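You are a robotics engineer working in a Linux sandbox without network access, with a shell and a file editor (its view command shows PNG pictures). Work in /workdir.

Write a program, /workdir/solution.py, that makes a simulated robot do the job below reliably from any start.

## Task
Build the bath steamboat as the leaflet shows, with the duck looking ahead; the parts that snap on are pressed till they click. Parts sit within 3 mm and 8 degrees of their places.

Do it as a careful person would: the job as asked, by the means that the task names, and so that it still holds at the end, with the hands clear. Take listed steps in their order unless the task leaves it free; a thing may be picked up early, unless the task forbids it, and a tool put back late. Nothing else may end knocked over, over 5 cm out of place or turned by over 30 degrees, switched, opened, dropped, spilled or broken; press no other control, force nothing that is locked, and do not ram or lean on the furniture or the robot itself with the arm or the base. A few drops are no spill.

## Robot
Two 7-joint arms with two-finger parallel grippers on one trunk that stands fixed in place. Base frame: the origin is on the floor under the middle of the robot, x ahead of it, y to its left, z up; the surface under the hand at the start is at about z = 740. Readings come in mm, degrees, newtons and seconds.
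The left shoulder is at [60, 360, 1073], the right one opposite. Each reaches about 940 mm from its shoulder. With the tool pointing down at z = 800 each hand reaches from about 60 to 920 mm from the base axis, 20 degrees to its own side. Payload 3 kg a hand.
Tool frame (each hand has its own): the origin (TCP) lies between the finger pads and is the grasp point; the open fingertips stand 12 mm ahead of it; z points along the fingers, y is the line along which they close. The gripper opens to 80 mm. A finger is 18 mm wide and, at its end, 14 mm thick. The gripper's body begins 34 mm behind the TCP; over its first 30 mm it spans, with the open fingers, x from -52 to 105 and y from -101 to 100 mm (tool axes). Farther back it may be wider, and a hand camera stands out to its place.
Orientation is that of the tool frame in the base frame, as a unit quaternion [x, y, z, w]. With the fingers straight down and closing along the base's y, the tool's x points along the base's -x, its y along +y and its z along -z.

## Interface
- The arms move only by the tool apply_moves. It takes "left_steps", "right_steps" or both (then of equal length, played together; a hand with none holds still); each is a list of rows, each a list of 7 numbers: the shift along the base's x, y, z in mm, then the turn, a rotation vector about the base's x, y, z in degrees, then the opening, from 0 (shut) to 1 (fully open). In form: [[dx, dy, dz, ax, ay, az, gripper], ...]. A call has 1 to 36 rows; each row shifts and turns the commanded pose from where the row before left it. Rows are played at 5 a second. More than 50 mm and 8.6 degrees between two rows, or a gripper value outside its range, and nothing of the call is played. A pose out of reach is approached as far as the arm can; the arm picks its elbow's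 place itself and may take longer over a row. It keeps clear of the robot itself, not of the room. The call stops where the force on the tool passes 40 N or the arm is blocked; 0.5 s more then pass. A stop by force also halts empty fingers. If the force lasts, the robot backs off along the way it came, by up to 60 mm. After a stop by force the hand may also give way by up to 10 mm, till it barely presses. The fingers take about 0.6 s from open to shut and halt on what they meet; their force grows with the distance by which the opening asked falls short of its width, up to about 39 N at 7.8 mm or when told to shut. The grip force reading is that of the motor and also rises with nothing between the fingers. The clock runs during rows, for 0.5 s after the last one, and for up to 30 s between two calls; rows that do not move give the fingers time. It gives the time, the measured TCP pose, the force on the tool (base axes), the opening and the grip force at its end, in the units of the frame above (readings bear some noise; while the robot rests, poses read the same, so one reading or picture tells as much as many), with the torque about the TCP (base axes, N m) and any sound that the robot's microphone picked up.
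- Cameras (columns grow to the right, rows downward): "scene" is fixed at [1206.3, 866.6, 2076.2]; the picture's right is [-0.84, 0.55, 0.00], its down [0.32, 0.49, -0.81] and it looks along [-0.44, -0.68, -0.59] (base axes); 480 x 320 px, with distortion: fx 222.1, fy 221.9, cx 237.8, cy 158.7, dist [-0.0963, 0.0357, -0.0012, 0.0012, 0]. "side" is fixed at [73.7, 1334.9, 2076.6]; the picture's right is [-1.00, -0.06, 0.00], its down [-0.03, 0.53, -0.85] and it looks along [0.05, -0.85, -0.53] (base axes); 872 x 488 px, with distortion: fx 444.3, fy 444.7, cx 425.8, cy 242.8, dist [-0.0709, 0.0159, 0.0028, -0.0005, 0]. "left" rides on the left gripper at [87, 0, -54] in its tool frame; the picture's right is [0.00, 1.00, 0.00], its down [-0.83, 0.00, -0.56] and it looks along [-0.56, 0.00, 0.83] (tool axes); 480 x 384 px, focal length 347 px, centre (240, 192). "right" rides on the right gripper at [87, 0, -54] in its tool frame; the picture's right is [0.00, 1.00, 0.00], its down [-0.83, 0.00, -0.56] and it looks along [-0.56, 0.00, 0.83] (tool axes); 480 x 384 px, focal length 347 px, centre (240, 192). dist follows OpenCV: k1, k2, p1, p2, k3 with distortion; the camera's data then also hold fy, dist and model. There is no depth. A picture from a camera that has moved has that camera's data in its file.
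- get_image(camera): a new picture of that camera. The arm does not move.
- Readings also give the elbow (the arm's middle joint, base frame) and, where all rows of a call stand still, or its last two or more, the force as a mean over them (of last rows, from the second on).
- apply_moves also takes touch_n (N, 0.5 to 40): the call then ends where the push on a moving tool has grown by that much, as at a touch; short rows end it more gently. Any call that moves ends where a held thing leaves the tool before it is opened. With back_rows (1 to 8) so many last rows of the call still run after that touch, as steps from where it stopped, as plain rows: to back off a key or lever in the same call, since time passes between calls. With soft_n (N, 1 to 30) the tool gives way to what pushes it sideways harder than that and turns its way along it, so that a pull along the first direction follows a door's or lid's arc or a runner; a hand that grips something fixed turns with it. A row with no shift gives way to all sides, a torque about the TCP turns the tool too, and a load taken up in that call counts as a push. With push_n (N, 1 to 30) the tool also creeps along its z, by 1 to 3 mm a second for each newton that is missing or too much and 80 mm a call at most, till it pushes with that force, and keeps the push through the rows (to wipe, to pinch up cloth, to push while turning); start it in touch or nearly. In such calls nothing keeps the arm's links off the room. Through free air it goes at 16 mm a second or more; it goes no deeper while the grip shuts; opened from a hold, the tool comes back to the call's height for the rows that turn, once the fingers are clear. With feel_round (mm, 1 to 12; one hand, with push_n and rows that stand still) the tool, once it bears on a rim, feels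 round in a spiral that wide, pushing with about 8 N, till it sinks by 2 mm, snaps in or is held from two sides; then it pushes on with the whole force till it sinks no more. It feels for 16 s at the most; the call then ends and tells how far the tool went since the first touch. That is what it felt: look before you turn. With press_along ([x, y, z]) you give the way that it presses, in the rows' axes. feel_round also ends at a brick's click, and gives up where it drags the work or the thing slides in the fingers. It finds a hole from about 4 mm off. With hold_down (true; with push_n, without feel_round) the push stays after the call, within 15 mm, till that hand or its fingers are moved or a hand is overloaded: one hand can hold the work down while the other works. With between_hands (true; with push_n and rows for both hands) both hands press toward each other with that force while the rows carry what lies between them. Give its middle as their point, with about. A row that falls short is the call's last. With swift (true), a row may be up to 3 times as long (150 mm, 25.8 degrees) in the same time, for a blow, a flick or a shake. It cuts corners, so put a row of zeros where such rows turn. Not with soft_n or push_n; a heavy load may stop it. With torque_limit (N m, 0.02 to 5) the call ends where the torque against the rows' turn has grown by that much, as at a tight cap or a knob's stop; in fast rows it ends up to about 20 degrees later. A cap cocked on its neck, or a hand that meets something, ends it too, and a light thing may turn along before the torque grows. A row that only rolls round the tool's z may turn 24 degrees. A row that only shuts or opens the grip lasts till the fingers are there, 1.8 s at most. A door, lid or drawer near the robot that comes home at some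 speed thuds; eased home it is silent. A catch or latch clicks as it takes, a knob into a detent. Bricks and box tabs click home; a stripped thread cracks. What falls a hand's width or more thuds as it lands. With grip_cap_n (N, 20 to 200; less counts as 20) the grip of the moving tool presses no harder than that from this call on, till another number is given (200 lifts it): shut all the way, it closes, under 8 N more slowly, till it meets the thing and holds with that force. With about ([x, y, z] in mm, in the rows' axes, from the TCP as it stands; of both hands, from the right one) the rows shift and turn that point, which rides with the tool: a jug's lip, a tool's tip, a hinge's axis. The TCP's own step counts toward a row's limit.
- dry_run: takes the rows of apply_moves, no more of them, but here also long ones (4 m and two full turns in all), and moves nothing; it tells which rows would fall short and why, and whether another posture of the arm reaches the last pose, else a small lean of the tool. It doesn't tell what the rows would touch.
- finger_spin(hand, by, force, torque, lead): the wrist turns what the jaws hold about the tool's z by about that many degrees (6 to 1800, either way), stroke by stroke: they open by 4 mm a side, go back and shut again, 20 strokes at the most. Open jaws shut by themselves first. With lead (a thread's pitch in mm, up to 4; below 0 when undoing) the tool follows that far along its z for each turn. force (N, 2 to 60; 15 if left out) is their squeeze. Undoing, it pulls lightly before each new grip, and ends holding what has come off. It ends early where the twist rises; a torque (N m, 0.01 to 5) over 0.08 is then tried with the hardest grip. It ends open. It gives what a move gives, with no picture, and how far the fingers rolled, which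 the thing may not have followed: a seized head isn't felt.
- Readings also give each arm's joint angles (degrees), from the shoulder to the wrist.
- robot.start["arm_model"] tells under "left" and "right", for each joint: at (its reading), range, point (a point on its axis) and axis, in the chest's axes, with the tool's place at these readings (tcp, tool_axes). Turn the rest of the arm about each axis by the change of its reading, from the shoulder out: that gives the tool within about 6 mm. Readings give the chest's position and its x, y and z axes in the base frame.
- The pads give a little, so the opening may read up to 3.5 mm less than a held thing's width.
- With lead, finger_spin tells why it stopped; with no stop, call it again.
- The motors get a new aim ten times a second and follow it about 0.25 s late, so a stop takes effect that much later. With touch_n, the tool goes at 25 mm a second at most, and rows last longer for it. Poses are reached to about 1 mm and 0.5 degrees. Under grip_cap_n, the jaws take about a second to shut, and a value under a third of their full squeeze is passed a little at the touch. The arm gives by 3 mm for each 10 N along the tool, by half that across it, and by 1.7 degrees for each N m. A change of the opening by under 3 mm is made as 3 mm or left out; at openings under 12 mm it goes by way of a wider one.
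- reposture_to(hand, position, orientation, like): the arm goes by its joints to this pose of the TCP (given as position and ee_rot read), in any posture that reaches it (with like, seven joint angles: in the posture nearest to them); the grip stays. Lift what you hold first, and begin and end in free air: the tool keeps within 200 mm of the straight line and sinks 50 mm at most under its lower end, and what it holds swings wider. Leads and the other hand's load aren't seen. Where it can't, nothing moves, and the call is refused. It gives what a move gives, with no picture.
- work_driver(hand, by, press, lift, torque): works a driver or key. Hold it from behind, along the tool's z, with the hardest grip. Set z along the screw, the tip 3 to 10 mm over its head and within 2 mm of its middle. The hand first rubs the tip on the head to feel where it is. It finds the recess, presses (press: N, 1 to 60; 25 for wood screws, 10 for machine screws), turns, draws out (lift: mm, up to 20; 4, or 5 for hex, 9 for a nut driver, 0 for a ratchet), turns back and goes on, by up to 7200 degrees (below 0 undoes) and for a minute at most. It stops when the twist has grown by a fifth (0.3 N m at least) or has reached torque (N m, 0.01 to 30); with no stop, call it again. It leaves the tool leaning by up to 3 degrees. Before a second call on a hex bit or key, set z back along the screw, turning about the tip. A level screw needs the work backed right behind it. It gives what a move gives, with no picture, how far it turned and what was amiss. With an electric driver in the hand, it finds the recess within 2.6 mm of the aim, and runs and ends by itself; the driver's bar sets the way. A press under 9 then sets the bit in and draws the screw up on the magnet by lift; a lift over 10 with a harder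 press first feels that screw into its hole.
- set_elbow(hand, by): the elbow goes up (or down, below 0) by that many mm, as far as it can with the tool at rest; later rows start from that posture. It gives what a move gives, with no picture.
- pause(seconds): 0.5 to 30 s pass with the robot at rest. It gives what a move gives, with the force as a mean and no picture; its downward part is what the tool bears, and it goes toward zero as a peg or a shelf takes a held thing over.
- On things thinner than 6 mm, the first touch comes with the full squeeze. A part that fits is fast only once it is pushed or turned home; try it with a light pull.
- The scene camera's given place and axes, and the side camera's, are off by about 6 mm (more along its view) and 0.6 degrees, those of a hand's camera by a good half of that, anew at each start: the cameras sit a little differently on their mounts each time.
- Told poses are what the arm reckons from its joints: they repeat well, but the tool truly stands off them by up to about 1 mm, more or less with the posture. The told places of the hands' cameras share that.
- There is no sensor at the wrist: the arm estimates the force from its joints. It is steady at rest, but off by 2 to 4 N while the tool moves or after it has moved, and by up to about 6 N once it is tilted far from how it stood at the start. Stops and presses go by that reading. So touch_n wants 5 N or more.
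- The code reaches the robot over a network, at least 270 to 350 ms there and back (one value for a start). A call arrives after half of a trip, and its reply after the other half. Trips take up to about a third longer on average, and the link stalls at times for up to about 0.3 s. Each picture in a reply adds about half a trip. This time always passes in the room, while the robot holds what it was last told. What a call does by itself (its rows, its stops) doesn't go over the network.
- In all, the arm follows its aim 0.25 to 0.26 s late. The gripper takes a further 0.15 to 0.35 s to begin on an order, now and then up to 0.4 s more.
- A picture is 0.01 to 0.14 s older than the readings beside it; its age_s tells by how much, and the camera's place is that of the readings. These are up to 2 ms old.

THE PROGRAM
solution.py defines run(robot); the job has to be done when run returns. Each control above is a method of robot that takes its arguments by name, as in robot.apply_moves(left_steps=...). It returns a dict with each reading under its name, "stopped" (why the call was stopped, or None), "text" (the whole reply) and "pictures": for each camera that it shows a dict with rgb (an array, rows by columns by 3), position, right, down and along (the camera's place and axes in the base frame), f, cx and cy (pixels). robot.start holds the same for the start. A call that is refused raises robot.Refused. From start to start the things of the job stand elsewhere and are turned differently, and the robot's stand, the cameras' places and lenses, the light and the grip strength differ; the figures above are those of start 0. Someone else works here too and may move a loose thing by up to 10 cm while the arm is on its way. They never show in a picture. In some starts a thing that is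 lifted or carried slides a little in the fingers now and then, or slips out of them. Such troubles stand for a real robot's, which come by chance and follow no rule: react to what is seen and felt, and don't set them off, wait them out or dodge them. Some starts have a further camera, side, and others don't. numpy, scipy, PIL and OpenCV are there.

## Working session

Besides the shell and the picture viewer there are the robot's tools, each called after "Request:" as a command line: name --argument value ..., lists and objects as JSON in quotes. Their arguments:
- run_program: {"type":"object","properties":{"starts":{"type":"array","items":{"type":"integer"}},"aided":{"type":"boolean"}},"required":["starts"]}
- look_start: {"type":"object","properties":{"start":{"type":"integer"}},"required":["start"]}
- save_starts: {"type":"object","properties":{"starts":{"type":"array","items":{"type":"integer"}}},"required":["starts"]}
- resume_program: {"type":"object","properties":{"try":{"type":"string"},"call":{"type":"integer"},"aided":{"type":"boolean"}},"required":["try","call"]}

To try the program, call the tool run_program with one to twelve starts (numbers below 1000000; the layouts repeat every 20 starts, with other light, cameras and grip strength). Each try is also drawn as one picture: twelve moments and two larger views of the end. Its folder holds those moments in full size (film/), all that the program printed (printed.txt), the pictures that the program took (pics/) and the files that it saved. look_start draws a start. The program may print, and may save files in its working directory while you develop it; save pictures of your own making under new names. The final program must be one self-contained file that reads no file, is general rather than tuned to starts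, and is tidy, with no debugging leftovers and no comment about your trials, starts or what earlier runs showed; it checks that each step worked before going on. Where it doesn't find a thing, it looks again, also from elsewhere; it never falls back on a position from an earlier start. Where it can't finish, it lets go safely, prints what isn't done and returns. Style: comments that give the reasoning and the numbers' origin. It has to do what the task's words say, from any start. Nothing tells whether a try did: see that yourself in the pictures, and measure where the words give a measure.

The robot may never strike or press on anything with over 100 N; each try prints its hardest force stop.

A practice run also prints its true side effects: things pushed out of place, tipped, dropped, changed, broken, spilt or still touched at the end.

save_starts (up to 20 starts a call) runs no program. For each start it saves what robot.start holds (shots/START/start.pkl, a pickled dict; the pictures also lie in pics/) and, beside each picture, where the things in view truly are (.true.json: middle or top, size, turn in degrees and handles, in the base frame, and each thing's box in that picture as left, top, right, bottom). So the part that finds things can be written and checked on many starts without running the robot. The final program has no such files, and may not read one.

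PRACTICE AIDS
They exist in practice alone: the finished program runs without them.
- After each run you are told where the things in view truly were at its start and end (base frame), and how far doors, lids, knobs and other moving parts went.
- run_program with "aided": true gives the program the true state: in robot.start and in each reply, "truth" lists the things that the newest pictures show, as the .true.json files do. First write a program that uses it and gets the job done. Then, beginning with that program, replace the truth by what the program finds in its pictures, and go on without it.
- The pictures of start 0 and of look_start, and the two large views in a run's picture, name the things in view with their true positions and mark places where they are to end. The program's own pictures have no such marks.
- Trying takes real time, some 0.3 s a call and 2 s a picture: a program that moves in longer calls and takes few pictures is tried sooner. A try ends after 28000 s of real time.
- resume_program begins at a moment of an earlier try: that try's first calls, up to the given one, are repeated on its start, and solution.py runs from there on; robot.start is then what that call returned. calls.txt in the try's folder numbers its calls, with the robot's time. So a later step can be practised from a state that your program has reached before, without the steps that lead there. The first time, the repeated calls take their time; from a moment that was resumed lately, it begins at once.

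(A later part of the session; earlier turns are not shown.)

Request:
run_program --starts '[1,5,7,11,17,12]' --aided true

```text
start 1: the program ran to its end; ended at 183 s after 65 calls; force stops 0; side effects: bt mast is still touched; picture: runs/016_start1/film.png
truly, at the start (base frame, mm): boat hull middle [689.0, -70.0, 760.0], turned -4.0 degrees; ballast bar middle [706.0, 377.0, 752.0], turned -92.0 degrees; clockwork motor middle [754.0, 265.0, 767.0], turned -35.0 degrees; paddle wheel middle [776.0, 380.0, 770.0], turned -92.0 degrees; flag mast middle [855.0, -391.0, 751.0], turned 12.0 degrees; life ring middle [606.0, -254.0, 749.0], turned -139.0 degrees; wing winder middle [606.0, 157.0, 746.0], turned 81.0 degrees; boat deck middle [626.0, 331.0, 759.0], turned -103.0 degrees; boat cabin middle [877.0, 312.0, 760.0], turned 94.0 degrees; smokestack middle [830.0, -210.0, 753.0], turned 103.0 degrees; smokestack middle [865.0, -288.0, 749.0], turned 90.0 degrees; wheelhouse middle [747.0, -254.0, 758.0], turned 65.0 degrees; wheelhouse roof middle [759.0, -365.0, 756.0], turned 169.0 degrees; duck captain middle [728.0, -440.0, 752.0], turned -173.0 degrees; boat tray middle [715.0, -285.0, 749.0], turned -90.0 degrees; boat fittings tray middle [709.0, 312.0, 746.0], turned -92.0 degrees
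truly, at the end (base frame, mm): boat hull middle [689.0, -70.0, 760.0], turned -4.0 degrees; ballast bar middle [706.0, 377.0, 752.0], turned -92.0 degrees; clockwork motor middle [754.0, 265.0, 767.0], turned -35.0 degrees; paddle wheel middle [776.0, 380.0, 770.0], turned -92.0 degrees; flag mast middle [671.0, -235.0, 859.0], turned -171.0 degrees; life ring middle [606.0, -254.0, 749.0], turned -139.0 degrees; wing winder middle [606.0, 157.0, 746.0], turned 81.0 degrees; boat deck middle [626.0, 331.0, 759.0], turned -103.0 degrees; boat cabin middle [877.0, 312.0, 760.0], turned 94.0 degrees; smokestack middle [830.0, -210.0, 753.0], turned 103.0 degrees; smokestack middle [865.0, -288.0, 749.0], turned 90.0 degrees; wheelhouse middle [747.0, -254.0, 758.0], turned 65.0 degrees; wheelhouse roof middle [759.0, -365.0, 756.0], turned 169.0 degrees; duck captain middle [728.0, -440.0, 752.0], turned -173.0 degrees; boat tray middle [715.0, -285.0, 749.0], turned -90.0 degrees; steamboat leaflet middle [997.0, -71.0, 873.0], turned -89.0 degrees

start 5: the program ran to its end; ended at 245 s after 75 calls; force stops 0; side effects: bt mast is still touched; picture: runs/016_start5/film.png
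truly, at the start (base frame, mm): boat hull middle [703.0, -91.0, 760.0], turned -72.0 degrees; ballast bar middle [704.0, 267.0, 752.0], turned -90.0 degrees; clockwork motor middle [703.0, 182.0, 767.0], turned -90.0 degrees; paddle wheel middle [774.0, 271.0, 770.0], turned -90.0 degrees; life ring middle [604.0, -362.0, 749.0], turned 131.0 degrees; wing winder middle [703.0, 117.0, 758.0], turned -90.0 degrees; boat deck middle [630.0, 200.0, 759.0], turned -90.0 degrees; boat cabin middle [894.0, 199.0, 760.0], turned -103.0 degrees; smokestack middle [859.0, -294.0, 749.0], turned -93.0 degrees; smokestack middle [866.0, -356.0, 749.0], turned -116.0 degrees; wheelhouse middle [710.0, -314.0, 758.0], turned -94.0 degrees; wheelhouse roof middle [662.0, -401.0, 756.0], turned -50.0 degrees; duck captain middle [711.0, -474.0, 756.0], turned 28.0 degrees; boat fittings tray middle [708.0, 202.0, 746.0], turned -90.0 degrees; boat tray middle [706.0, -384.0, 749.0], turned -94.0 degrees
truly, at the end (base frame, mm): boat hull middle [703.0, -91.0, 760.0], turned -72.0 degrees; ballast bar middle [704.0, 267.0, 752.0], turned -90.0 degrees; clockwork motor middle [703.0, 182.0, 767.0], turned -90.0 degrees; paddle wheel middle [774.0, 271.0, 770.0], turned -90.0 degrees; flag mast middle [858.0, -512.0, 785.0], turned -74.0 degrees; life ring middle [602.0, -361.0, 749.0], turned 130.0 degrees; wing winder middle [703.0, 117.0, 758.0], turned -90.0 degrees; boat deck middle [630.0, 200.0, 759.0], turned -90.0 degrees; boat cabin middle [894.0, 199.0, 760.0], turned -103.0 degrees; wheelhouse middle [709.0, -314.0, 758.0], turned -94.0 degrees; wheelhouse roof middle [661.0, -401.0, 756.0], turned -50.0 degrees; duck captain middle [709.0, -475.0, 756.0], turned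 27.0 degrees; boat tray middle [704.0, -384.0, 749.0], turned -94.0 degrees; yellow t-shirt middle [1082.0, -581.0, 772.0], its own corners (two of the hem, then the upper outer ends) [[1006.0, -586.0, 742.0], [1076.0, -578.0, 741.0], [1135.0, -675.0, 741.0], [1029.0, -511.0, 741.0]], the middle of its top edge [1174.0, -607.0, 742.0], 20% lying open; steamboat leaflet middle [1003.0, -188.0, 873.0], turned -88.0 degrees

start 7: the program ran to its end; ended at 207 s after 55 calls; force stops 0; side effects: none; picture: runs/016_start7/film.png
truly, at the start (base frame, mm): boat hull middle [704.0, 136.0, 760.0], turned 29.0 degrees; ballast bar middle [551.0, 402.0, 748.0], turned 20.0 degrees; clockwork motor middle [708.0, 380.0, 767.0], turned -93.0 degrees; paddle wheel middle [782.0, 466.0, 770.0], turned -93.0 degrees; flag mast middle [918.0, -186.0, 745.0], turned 27.0 degrees; life ring middle [609.0, -124.0, 749.0], turned -161.0 degrees; wing winder middle [750.0, 286.0, 750.0], turned 1.0 degrees; boat deck middle [636.0, 400.0, 759.0], turned -93.0 degrees; boat cabin middle [783.0, 356.0, 764.0], turned -178.0 degrees; smokestack middle [786.0, -182.0, 753.0], turned 42.0 degrees; smokestack middle [829.0, -201.0, 753.0], turned 167.0 degrees; wheelhouse middle [702.0, -127.0, 758.0], turned -52.0 degrees; wheelhouse roof middle [596.0, -199.0, 756.0], turned -176.0 degrees; duck captain middle [709.0, -274.0, 756.0], turned 96.0 degrees; boat tray middle [715.0, -185.0, 749.0], turned -90.0 degrees; boat fittings tray middle [714.0, 400.0, 746.0], turned -93.0 degrees
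truly, at the end (base frame, mm): boat hull middle [704.0, 136.0, 760.0], turned 29.0 degrees; ballast bar middle [551.0, 402.0, 748.0], turned 20.0 degrees; clockwork motor middle [708.0, 380.0, 767.0], turned -93.0 degrees; paddle wheel middle [782.0, 466.0, 770.0], turned -93.0 degrees; flag mast middle [928.0, -199.0, 745.0], turned 31.0 degrees; life ring middle [609.0, -124.0, 749.0], turned -161.0 degrees; wing winder middle [750.0, 286.0, 750.0], turned 1.0 degrees; boat deck middle [636.0, 400.0, 759.0], turned -93.0 degrees; boat cabin middle [783.0, 356.0, 764.0], turned -178.0 degrees; smokestack middle [786.0, -182.0, 753.0], turned 42.0 degrees; smokestack middle [829.0, -201.0, 753.0], turned 167.0 degrees; wheelhouse middle [702.0, -127.0, 758.0], turned -52.0 degrees; wheelhouse roof middle [596.0, -199.0, 756.0], turned -176.0 degrees; duck captain middle [709.0, -274.0, 756.0], turned 96.0 degrees; boat tray middle [715.0, -185.0, 749.0], turned -90.0 degrees; yellow t-shirt middle [1083.0, -381.0, 772.0], its own corners (two of the hem, then the upper outer ends) [[1006.0, -386.0, 742.0], [1076.0, -378.0, 741.0], [1135.0, -475.0, 741.0], [1029.0, -311.0, 741.0]], the middle of its top edge [1174.0, -407.0, 742.0], 20% lying open
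Traceback (most recent call last):
  File "solution.py", line 2015, in run
    try: _run(_Spy(robot))
         ~~~~^^^^^^^^^^^^^
  File "solution.py", line 1948, in run
    arm=job.pick(MAST,goals,[])
  File "solution.py", line 1783, in pick
    raise Trouble(f'no way is seen to take the {part.name}')
<run_path>.Trouble: no way is seen to take the mast

start 11: the program ran to its end; ended at 201 s after 64 calls; force stops 0; side effects: bt mast is still touched; picture: runs/016_start11/film.png
truly, at the start (base frame, mm): boat hull middle [714.0, -119.0, 760.0], turned -171.0 degrees; ballast bar middle [710.0, 320.0, 752.0], turned -90.0 degrees; clockwork motor middle [710.0, 235.0, 767.0], turned -90.0 degrees; paddle wheel middle [780.0, 324.0, 770.0], turned -90.0 degrees; flag mast middle [869.0, -371.0, 745.0], turned -144.0 degrees; life ring middle [635.0, -265.0, 749.0], turned -90.0 degrees; wing winder middle [710.0, 170.0, 758.0], turned -90.0 degrees; boat deck middle [637.0, 252.0, 759.0], turned -90.0 degrees; boat cabin middle [805.0, 244.0, 764.0], turned 143.0 degrees; smokestack middle [788.0, -228.0, 753.0], turned -93.0 degrees; smokestack middle [904.0, -280.0, 749.0], turned 112.0 degrees; wheelhouse middle [731.0, -268.0, 758.0], turned 67.0 degrees; wheelhouse roof middle [756.0, -500.0, 752.0], turned 137.0 degrees; duck captain middle [611.0, -447.0, 757.0], turned 38.0 degrees; boat fittings tray middle [715.0, 255.0, 746.0], turned -90.0 degrees; steamboat leaflet middle [1007.0, 70.0, 873.0], turned -92.0 degrees
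truly, at the end (base frame, mm): boat hull middle [714.0, -119.0, 760.0], turned -171.0 degrees; ballast bar middle [710.0, 320.0, 752.0], turned -90.0 degrees; clockwork motor middle [710.0, 235.0, 767.0], turned -90.0 degrees; paddle wheel middle [780.0, 324.0, 770.0], turned -90.0 degrees; flag mast middle [883.0, -359.0, 784.0], turned -135.0 degrees; life ring middle [635.0, -265.0, 749.0], turned -90.0 degrees; wing winder middle [710.0, 170.0, 758.0], turned -90.0 degrees; boat deck middle [637.0, 252.0, 759.0], turned -90.0 degrees; boat cabin middle [805.0, 244.0, 764.0], turned 143.0 degrees; smokestack middle [788.0, -228.0, 753.0], turned -93.0 degrees; smokestack middle [904.0, -280.0, 749.0], turned 112.0 degrees; wheelhouse middle [731.0, -268.0, 758.0], turned 67.0 degrees; wheelhouse roof middle [756.0, -500.0, 752.0], turned 137.0 degrees; duck captain middle [610.0, -447.0, 757.0], turned 38.0 degrees; boat tray middle [715.0, -335.0, 749.0], turned -90.0 degrees; yellow t-shirt middle [1082.0, -531.0, 772.0], its own corners (two of the hem, then the upper outer ends) [[1006.0, -536.0, 742.0], [1076.0, -528.0, 741.0], [1135.0, -625.0, 741.0], [1029.0, -461.0, 741.0]], the middle of its top edge [1174.0, -557.0, 742.0], 20% lying open

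start 17: the program ran to its end; ended at 278 s after 94 calls; force stops 0; side effects: bt mast is still touched; picture: runs/016_start17/film.png
truly, at the start (base frame, mm): boat hull middle [734.0, -40.0, 760.0], turned -8.0 degrees; ballast bar middle [710.0, 320.0, 752.0], turned -90.0 degrees; clockwork motor middle [728.0, 238.0, 767.0], turned -125.0 degrees; paddle wheel middle [780.0, 324.0, 770.0], turned -90.0 degrees; flag mast middle [861.0, -406.0, 751.0], turned -10.0 degrees; life ring middle [655.0, -302.0, 749.0], turned -162.0 degrees; wing winder middle [740.0, 181.0, 750.0], turned -103.0 degrees; boat deck middle [637.0, 252.0, 759.0], turned -90.0 degrees; boat cabin middle [805.0, 184.0, 764.0], turned -114.0 degrees; smokestack middle [825.0, -241.0, 753.0], turned 24.0 degrees; smokestack middle [854.0, -174.0, 749.0], turned 83.0 degrees; wheelhouse middle [720.0, -298.0, 758.0], turned 39.0 degrees; wheelhouse roof middle [762.0, -416.0, 756.0], turned 167.0 degrees; duck captain middle [603.0, -448.0, 757.0], turned -111.0 degrees; boat tray middle [715.0, -335.0, 749.0], turned -90.0 degrees; boat fittings tray middle [715.0, 255.0, 746.0], turned -90.0 degrees
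truly, at the end (base frame, mm): boat hull middle [734.0, -40.0, 760.0], turned -8.0 degrees; ballast bar middle [710.0, 320.0, 752.0], turned -90.0 degrees; clockwork motor middle [728.0, 238.0, 767.0], turned -125.0 degrees; paddle wheel middle [780.0, 324.0, 770.0], turned -90.0 degrees; flag mast middle [669.0, -233.0, 822.0], turned -169.0 degrees; life ring middle [652.0, -302.0, 749.0], turned -163.0 degrees; wing winder middle [740.0, 181.0, 750.0], turned -103.0 degrees; boat deck middle [637.0, 252.0, 759.0], turned -90.0 degrees; boat cabin middle [805.0, 184.0, 764.0], turned -114.0 degrees; smokestack middle [823.0, -243.0, 753.0], turned 23.0 degrees; smokestack middle [854.0, -174.0, 749.0], turned 83.0 degrees; wheelhouse middle [717.0, -299.0, 758.0], turned 38.0 degrees; wheelhouse roof middle [757.0, -418.0, 756.0], turned 166.0 degrees; duck captain middle [597.0, -446.0, 757.0], turned -112.0 degrees; boat tray middle [712.0, -336.0, 749.0], turned -91.0 degrees; steamboat leaflet middle [1006.0, -90.0, 873.0], turned -88.0 degrees

start 12: the program ran to its end; ended at 189 s after 68 calls; force stops 0; side effects: bt mast is still touched; picture: runs/016_start12/film.png
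truly, at the start (base frame, mm): boat hull middle [734.0, 28.0, 760.0], turned 32.0 degrees; ballast bar middle [714.0, 420.0, 752.0], turned -90.0 degrees; clockwork motor middle [714.0, 335.0, 767.0], turned -90.0 degrees; paddle wheel middle [784.0, 424.0, 770.0], turned -90.0 degrees; flag mast middle [912.0, -309.0, 745.0], turned 177.0 degrees; life ring middle [642.0, -198.0, 749.0], turned -136.0 degrees; wing winder middle [714.0, 270.0, 758.0], turned -90.0 degrees; boat deck middle [641.0, 352.0, 759.0], turned -90.0 degrees; boat cabin middle [792.0, 268.0, 764.0], turned -106.0 degrees; smokestack middle [818.0, -150.0, 753.0], turned 1.0 degrees; smokestack middle [815.0, -224.0, 753.0], turned 167.0 degrees; wheelhouse middle [703.0, -167.0, 758.0], turned -91.0 degrees; wheelhouse roof middle [668.0, -271.0, 756.0], turned 43.0 degrees; duck captain middle [640.0, -384.0, 753.0], turned -141.0 degrees; boat tray middle [702.0, -237.0, 749.0], turned -91.0 degrees; boat fittings tray middle [719.0, 355.0, 746.0], turned -90.0 degrees
truly, at the end (base frame, mm): boat hull middle [734.0, 28.0, 760.0], turned 32.0 degrees; ballast bar middle [714.0, 420.0, 752.0], turned -90.0 degrees; clockwork motor middle [714.0, 335.0, 767.0], turned -90.0 degrees; paddle wheel middle [784.0, 424.0, 770.0], turned -90.0 degrees; flag mast middle [668.0, 129.0, 861.0], turned -158.0 degrees; life ring middle [642.0, -198.0, 749.0], turned -136.0 degrees; wing winder middle [714.0, 270.0, 758.0], turned -90.0 degrees; boat deck middle [641.0, 352.0, 759.0], turned -90.0 degrees; boat cabin middle [792.0, 268.0, 764.0], turned -106.0 degrees; smokestack middle [818.0, -150.0, 753.0], turned 1.0 degrees; smokestack middle [815.0, -224.0, 753.0], turned 167.0 degrees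; wheelhouse middle [703.0, -167.0, 758.0], turned -91.0 degrees; wheelhouse roof middle [668.0, -271.0, 756.0], turned 43.0 degrees; duck captain middle [640.0, -384.0, 753.0], turned -141.0 degrees; boat fittings tray middle [719.0, 355.0, 746.0], turned -90.0 degrees; steamboat leaflet middle [996.0, 153.0, 873.0], turned -94.0 degrees
```

```bash
cd /workdir && for s in 1 5 7 11 12 17; do echo == $s; grep -v -e follow -e state -e '^ *File' -e '^  [ ^~a-z]*$' -e strokes runs/016_start$s/log.txt | sed -e 's/  */ /g' -e 's/\[ /[/g' -e 's/real [0-9]*s//' | cut -c1-150; done
```

```text
== 1
 29 76s pickcost inf 13.0 [850.6 -390.1 749. ] -86
 32 100s stroke mast [-1.8 0. 863.7 -336.8 757.2 0. -73.1 0. 18.8]
 36 112s approach [0. 0.3 0.9 -0.5 -0.4 0.1] 
 37 116s stroke end [-0.5 -0.6 0.6 0.2 0.1 -0.3] [-0.4 -0.3 -0.7] [-2.6 65.7 -2.4 66.1 19.5 32.7 -9.4]
 40 122s pickcost 1.4 13.0 [866.7 -450.1 745. ] -38
 40 122s plan mast r hand c5.8 w13 tilt10 tw0 at [845. -421. 749.] 
 46 140s approach [0.1 -0.6 -0.3 0. 0. -0. ] 
 47 142s close 11.6 12.8
 48 142s held mast r [-0.4 -0.1 -0.2 -0.1 -0.3 -0.6] e [71] m0 | err [-0.4 -0.2 0.7] yaw 0 tilt 95/95
 50 145s held mast r [0. -0. -0. 0. -0.1 0. ] e [72] m0 | err [-0.8 -0.2 0.4] yaw 0 tilt 95/95
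 50 145s plan mast r hand c3.8 w13 tilt10 tw1 at [846. -423. 790.] 
 52 154s held mast r [0.1 -0. -0.1 0. -0.2 0. ] e [68] m0 | err [-1.3 -0.4 0.1] yaw 1 tilt 52/52
 55 164s hand mast l [1. -1.9 -0.1 -0. 0.8 0.1] e [61 67] m0 | err [-0.4 -2.4 -0.2] yaw 1 tilt 52/52
 58 167s hand mast l [-0.2 1.1 0.7 0.4 -0.5 -0.2] e [59 67] m0 | err [-0.6 -1.3 0.5] yaw 1 tilt 52/52
 60 171s approach [-0.4 -0.5 0.5 0.2 -0.3 -0.1] 
 61 172s close 6.0 6.0
 65 183s held mast l [0.9 -0.2 0.1 -0.4 -1.2 -1.5] e [59] m0 | err [0.2 -0.7 0.3] yaw -0 tilt 52/52
 65 183s END real 197.11620831489563 cpu 29.827962118
== 5
 28 75s pickcost inf 13.0 [923. -480.7 745.5] -123
 31 98s stroke mast [-2.4 80. 909. -538.9 755.8 -72.1 26.2 0. 32. ]
 36 130s approach [-0.5 0.2 -0.5 -0.3 0.1 0.1] 
 37 134s stroke end [-0.3 -0. -0.2 0.2 -0.1 -0.2] [-0.3 -1.3 0.9] [-8.8 62. -4.1 76.9 -42.7 17.4 -111.1]
 40 144s pickcost 3.0 13.0 [876.9 -450.6 745.7] -154
 42 149s stroke mast [-1.1 80. 835.2 -420.5 758.1 -7.6 -43.2 0. 8. ]
 45 160s approach [-0. 0.2 0.4 0.1 -0.2 0.1] 
 46 163s stroke end [0.7 0.6 0.7 -0.2 -0.1 0.2] [-0.3 2.1 1.2] [-13.2 65.9 7. 61.8 1.1 49.7 -71.4]
 49 170s pickcost 5.5 18.0 [879.7 -474.1 745. ] -128
 51 174s stroke mast [-1.9 40. 906.3 -467.4 760.8 -60.3 -71.9 0. 25.9]
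 57 189s approach [0. 0.4 0.8 -0.1 0.3 -0. ] 
 58 194s stroke end [1.3 -0.2 0.4 -0.3 -0.3 -0. ] [-0.7 -0.1 0.5] [-6. 64.1 -8.6 74.2 3. 16.6 -8.6]
 61 200s pickcost 1.2 13.0 [855.3 -512.7 750.6] -162
 61 200s plan mast r table c8.6 w13 tilt22 tw0 at [891. -510. 751.] 
 63 216s plan mast r table c9.3 w13 tilt21 tw0 at [892. -512. 750.] 
 71 240s approach [0.6 -0.1 -0.1 0.3 -0. 0. ] 
 72 241s close 11.8 12.8
 73 241s held mast r [0. -0.2 0.2 -0.3 -0.1 0.4] e [35] m0 | err [-2.1 -0.7 4.5] yaw 3 tilt 96/95
 75 244s held mast r [0.1 0.1 0.1 0.1 -0. 0.1] e [26] m0 | err [-2.2 -1.4 4.6] yaw 3 tilt 96/95
 75 244s held mast r [1.1 0.3 -0.3 1.7 0.5 -0.3] e [28] m0 | err [-3.3 -1.6 4.6] yaw 3 tilt 96/95
 75 244s held mast r [-0.7 0.1 2.8 0.3 -8.5 -0.8] e [24] m0 | err [-0.5 -1. 2.4] yaw 7 tilt 105/95
 75 244s held mast r [-0.9 0.4 -2.2 0.7 10.1 0.4] e [20] m0 | err [-2.2 -1.1 7.2] yaw -1 tilt 86/95
 75 244s held mast r [2.1 0.2 1. 1.4 -2.2 -0.6] e [27] m0 | err [-3.7 -1.8 3.1] yaw 4 tilt 98/95
 75 244s held mast r [1. 0.1 2.7 1. -9.5 -0.9] e [23] m0 | err [-2.1 -1.4 1.9] yaw 7 tilt 106/95
 75 244s held mast r [-0.9 0.2 -0.2 0.5 5.8 0.2] e [28] m0 | err [-1.5 -1.1 5.3] yaw 1 tilt 90/95
 75 244s held mast r [2.5 -0. 4.8 0.2 -3.5 -0.6] e [20] m0 | err [-2.6 -1.7 -0.6] yaw 5 tilt 100/95
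 75 244s held mast r [4.2 -0. 5.4 -0.1 -10.1 -0.2] e [19] m0 | err [-4. -2.2 -1.8] yaw 7 tilt 106/95
 75 244s held mast r [2.7 0.1 3.5 0.4 4.8 -0. ] e [22] m0 | err [-3.4 -1.8 0.5] yaw 1 tilt 91/95
 75 244s plan mast r table c7.5 w13 tilt21 tw0 at [892. -512. 790.] 
 75 244s END real 279.7184009552002 cpu 72.592763747
== 7
 27 72s pickcost inf 13.0 [918.9 -186.4 744.6] -64
 30 96s stroke mast [0.3 0. 897.1 -135.3 755.8 0. -42.9 0. 32. ]
 35 129s approach [-0.8 -0.5 0.1 -0.2 0.1 0.2] 
 36 132s stroke end [0.6 -0.2 0. 0.2 -0. -0.2] [-1.3 -1.1 1.7] [-5.9 81.4 31.7 51.7 -44.5 23.5 -171.3]
 41 146s pickcost inf 13.0 [939.6 -211.9 744.9] -28
 43 151s stroke mast [-0.1 80. 929.5 -264.6 763.7 -22.4 38.8 0. 33.4]
 48 185s approach [-0.9 0.3 0.8 -0.2 0.1 0.2] 
 49 188s stroke end [0.1 -0.4 0.6 -0. -0.1 -0.4] [-1.5 -2.2 2.6] [-0.1 76.8 16.6 51.3 -51.1 26.7 -146.3]
 53 200s pickcost inf 13.0 [929.9 -198.1 744.8] -59
 55 206s stroke mast 
 55 206s plan mast NONE [920.5 -163.6 748.6] [0.1 1. -0.1]
 55 206s Traceback (most recent call last):
 try: _run(_Spy(robot))
 arm=job.pick(MAST,goals,[])
 raise Trouble(f'no way is seen to take the {part.name}')
<run_path>.Trouble: no way is seen to take the mast

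 55 206s END real 242.17077946662903 cpu 74.15573508
== 11
 29 78s pickcost 4.7 6.0 [869.4 -370.7 745. ] 120
 32 101s stroke mast [-1.9 0. 839.7 -333.3 767.3 17.9 -21.4 0. 16. ]
 38 121s approach [-0.2 -1.1 0.6 -0.2 0.1 -0.2] 
 39 124s stroke end [0.4 0.7 -0.2 -0.1 0.1 -0.2] [-0.7 0.9 0.2] [-8.6 66.8 16.7 62.8 -37.2 44. -117.8]
 42 135s pickcost 3.4 6.0 [876.6 -375.3 745.3] 114
 44 140s stroke mast [-0.7 40. 869.9 -382.4 760.8 19.8 16.6 0. 25.9]
 47 150s approach [0.3 -0.1 -0.4 -0.1 0.1 0.1] 
 48 152s stroke end [-0.1 0.1 -0.6 -0.1 0.1 0.1] [0.9 0.6 -0.6] [-1.1 68.4 1. 64.9 2.3 21. 14.9]
 51 158s pickcost 2.2 13.0 [883.9 -357.9 744.7] 135
 51 158s plan mast r table c10.6 w13 tilt33 tw0 at [901. -389. 748.] 
 53 174s plan mast r table c10.3 w13 tilt24 tw0 at [901. -390. 748.] 
 60 196s approach [0.1 0. 0.1 0.1 0.1 -0. ] 
 61 198s close 11.8 12.8
 62 198s held mast r [-0.1 0.2 0.3 0. 0.4 -0.1] e [54] m0 | err [0. -0.1 0.1] yaw 0 tilt 92/91
 64 201s held mast r [-0.2 0.1 0.3 0. 0.3 -0. ] e [55] m0 | err [-0.6 -0.1 0.4] yaw 0 tilt 92/91
 64 201s held mast r [-0.8 0. 1.5 0. 2.5 0.1] e [60] m0 | err [-0.6 0. -0.9] yaw -0 tilt 94/91
 64 201s held mast r [-2.2 -0. 0.8 0. -5.6 -0.2] e [62] m0 | err [-1.7 1.1 -0.8] yaw 2 tilt 86/91
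 64 201s held mast r [1. -0. 1.3 -0. 5.6 0.3] e [59] m0 | err [0.6 -1.1 0. ] yaw -1 tilt 97/91
 64 201s held mast r [-2.2 -0.1 1.9 -0. 0.6 0. ] e [58] m0 | err [-1.2 0.8 -1.9] yaw 0 tilt 92/91
 64 201s held mast r [-2.7 -0. 0.7 0. -7.4 -0.2] e [62] m0 | err [-2. 1.5 -1. ] yaw 3 tilt 84/91
 64 201s held mast r [-0.3 -0. 1.6 -0. 4. 0.2] e [60] m0 | err [-0.2 -0.3 -0.8] yaw -1 tilt 95/91
 64 201s held mast r [-3.5 -0.1 2. -0.1 -4. -0. ] e [59] m0 | err [-2. 1.7 -2.4] yaw 2 tilt 88/91
 64 201s held mast r [-5.4 -0.2 2.1 -0.1 -8. -0.3] e [58] m0 | err [-3.2 3. -3.3] yaw 3 tilt 84/91
 64 201s held mast r [-3.3 -0.4 6.9 -0.3 8.3 0.6] e [49] m0 | err [-0.1 0.6 -6.9] yaw -2 tilt 100/91
 64 201s plan mast r table c8.2 w13 tilt24 tw0 at [901. -390. 788.] 
 64 201s END real 231.58693385124207 cpu 51.709199995
== 12
 29 78s pickcost 7.6 23.0 [910.7 -310.1 745.8] 86
 32 103s stroke mast [-1.7 80. 905.9 -357.2 755.5 -47.3 0. 0. 24. ]
 38 117s approach [0.3 -0.6 -0.1 -0.3 -0.2 -0.1] 
 39 121s stroke end [-0.7 -0.1 -0.1 -0.1 0.1 0.1] [-1.1 0.2 0.6] [14.2 65. -17.3 74.5 11.1 20.7 20. ]
 42 126s pickcost 1.7 13.0 [878.2 -302.8 744.9] 33
 42 126s plan mast r hand c6.3 w13 tilt10 tw0 at [844. -313. 749.] 
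 49 145s approach [-0.2 -0.7 -0.8 -0.3 0.1 0. ] 
 50 146s close 11.4 12.8
 51 146s held mast r [0.7 0.1 0.3 -0. 0.3 -0.3] e [70] m0 | err [-1.1 -1.4 0. ] yaw -1 tilt 96/95
 53 149s held mast r [-0. -0. 0.1 0. -0. 0. ] e [71] m0 | err [-0.7 -1. -0. ] yaw 0 tilt 96/95
 53 149s plan mast r hand c3.8 w13 tilt9 tw0 at [844. -314. 790.] 
 55 158s held mast r [0. -0. 0. 0.1 -0.1 0.1] e [68] m0 | err [0.7 -1.3 0.1] yaw 0 tilt 70/69
 58 169s hand mast l [0.2 1.2 0.1 0.6 0.3 -0.2] e [63 68] m0 | err [1. -0.2 0. ] yaw -0 tilt 69/69
 61 172s hand mast l [-0.2 -0.2 0. -0.1 0.2 0.1] e [66 68] m0 | err [0.8 -0.4 0.1] yaw 0 tilt 69/69
 63 176s approach [-0.3 0.4 -0.8 -0.1 -0.2 0.2] 
 64 178s close 6.0 6.0
 68 188s held mast l [0.1 -0.2 -0.3 -0.1 -0.3 -0.4] e [64] m0 | err [0.1 -0.5 -0. ] yaw 0 tilt 69/69
 68 188s END real 208.10080361366272 cpu 31.237294884
== 17
 28 74s pickcost 5.4 6.0 [860.4 -406.4 751.3] -104
 31 98s stroke mast [-0.7 0. 874.8 -354.3 758.6 -16. -90.7 0. 16. ]
 35 109s approach [0.3 0.1 -0.2 -0.2 0. 0.1] 
 36 114s stroke end [-0.7 -0.6 0.3 -0.2 -0.1 0.1] [1.4 -1.4 -0.9] [-1.9 65.4 -6.1 66.9 12.1 32.3 -13.2]
 39 120s pickcost 2.8 13.0 [850.2 -495.4 744.9] -82
 41 125s stroke mast [-2.2 80. 848.2 -517. 764. -73.7 -26.8 0. 25.9]
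 45 142s approach [-0.3 0.1 -0.2 -0.1 -0.2 0. ] 
 46 146s stroke end [-0.5 0.9 -0. -0.1 -0.3 -0. ] [0.8 -0.4 -0.5] [-9. 53.4 -5. 88.2 -38. 26.8 -116.7]
 51 162s pickcost 5.1 6.0 [818.8 -478.6 746.1] -145
 53 167s stroke mast [-1.9 0. 867. -453.5 758.6 -23.1 -27.6 0. 16. ]
 57 180s approach [-0.4 -0.4 -0.5 0. -0.2 -0.1] 
 58 183s stroke end [0.4 0.8 -0.2 -0. 0.2 0.3] [1.3 0.6 0.3] [6.5 66.7 -20.6 67.7 15.1 35.5 28.3]
 61 189s pickcost 1.0 13.0 [796.5 -491.1 747.2] -163
 61 189s plan mast r table c8.8 w13 tilt6 tw0 at [832. -490. 750.] 
 63 204s plan mast r hand c10.0 w13 tilt3 tw13 at [833. -490. 749.] 
 73 235s approach [0.6 0.4 0.2 0. -0.1 0.1] 
 74 236s close 11.7 12.8
 75 236s held mast r [-1.9 -0.7 -0.2 0.2 -0.3 3.5] e [68] m0 | err [-0.6 -0.1 -0.2] yaw -0 tilt 94/94
 77 239s held mast r [-0.1 0. -0.1 0. -0.1 -0. ] e [67] m0 | err [-0.7 -0.4 0.3] yaw -0 tilt 94/93
 77 239s plan mast r hand c5.2 w13 tilt3 tw16 at [831. -497. 789.] 
 79 246s held mast r [-0. 0. -0.1 0. -0.2 -0.2] e [68] m0 | err [-0.2 0.4 0.2] yaw -0 tilt 48/48
 82 256s hand mast l [0.1 -0.8 0.8 0.8 -0.6 -0.2] e [68 68] m0 | err [0.1 -0.8 0.9] yaw -0 tilt 48/48
 85 259s hand mast l [0.2 -0.3 0.2 0.1 -0.2 0.1] e [65 68] m0 | err [0.3 -1.1 1.1] yaw -0 tilt 48/48
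 89 265s approach [0.4 0.4 0.6 -0.1 -0. -0.1] 
 90 267s close 6.0 6.0
 94 277s held mast l [-0.3 0.2 -0.3 0. -0.1 -1. ] e [65] m0 | err [-0.1 -0.6 0.4] yaw -1 tilt 48/48
 94 277s END real 308.3688933849335 cpu 53.464962465
```

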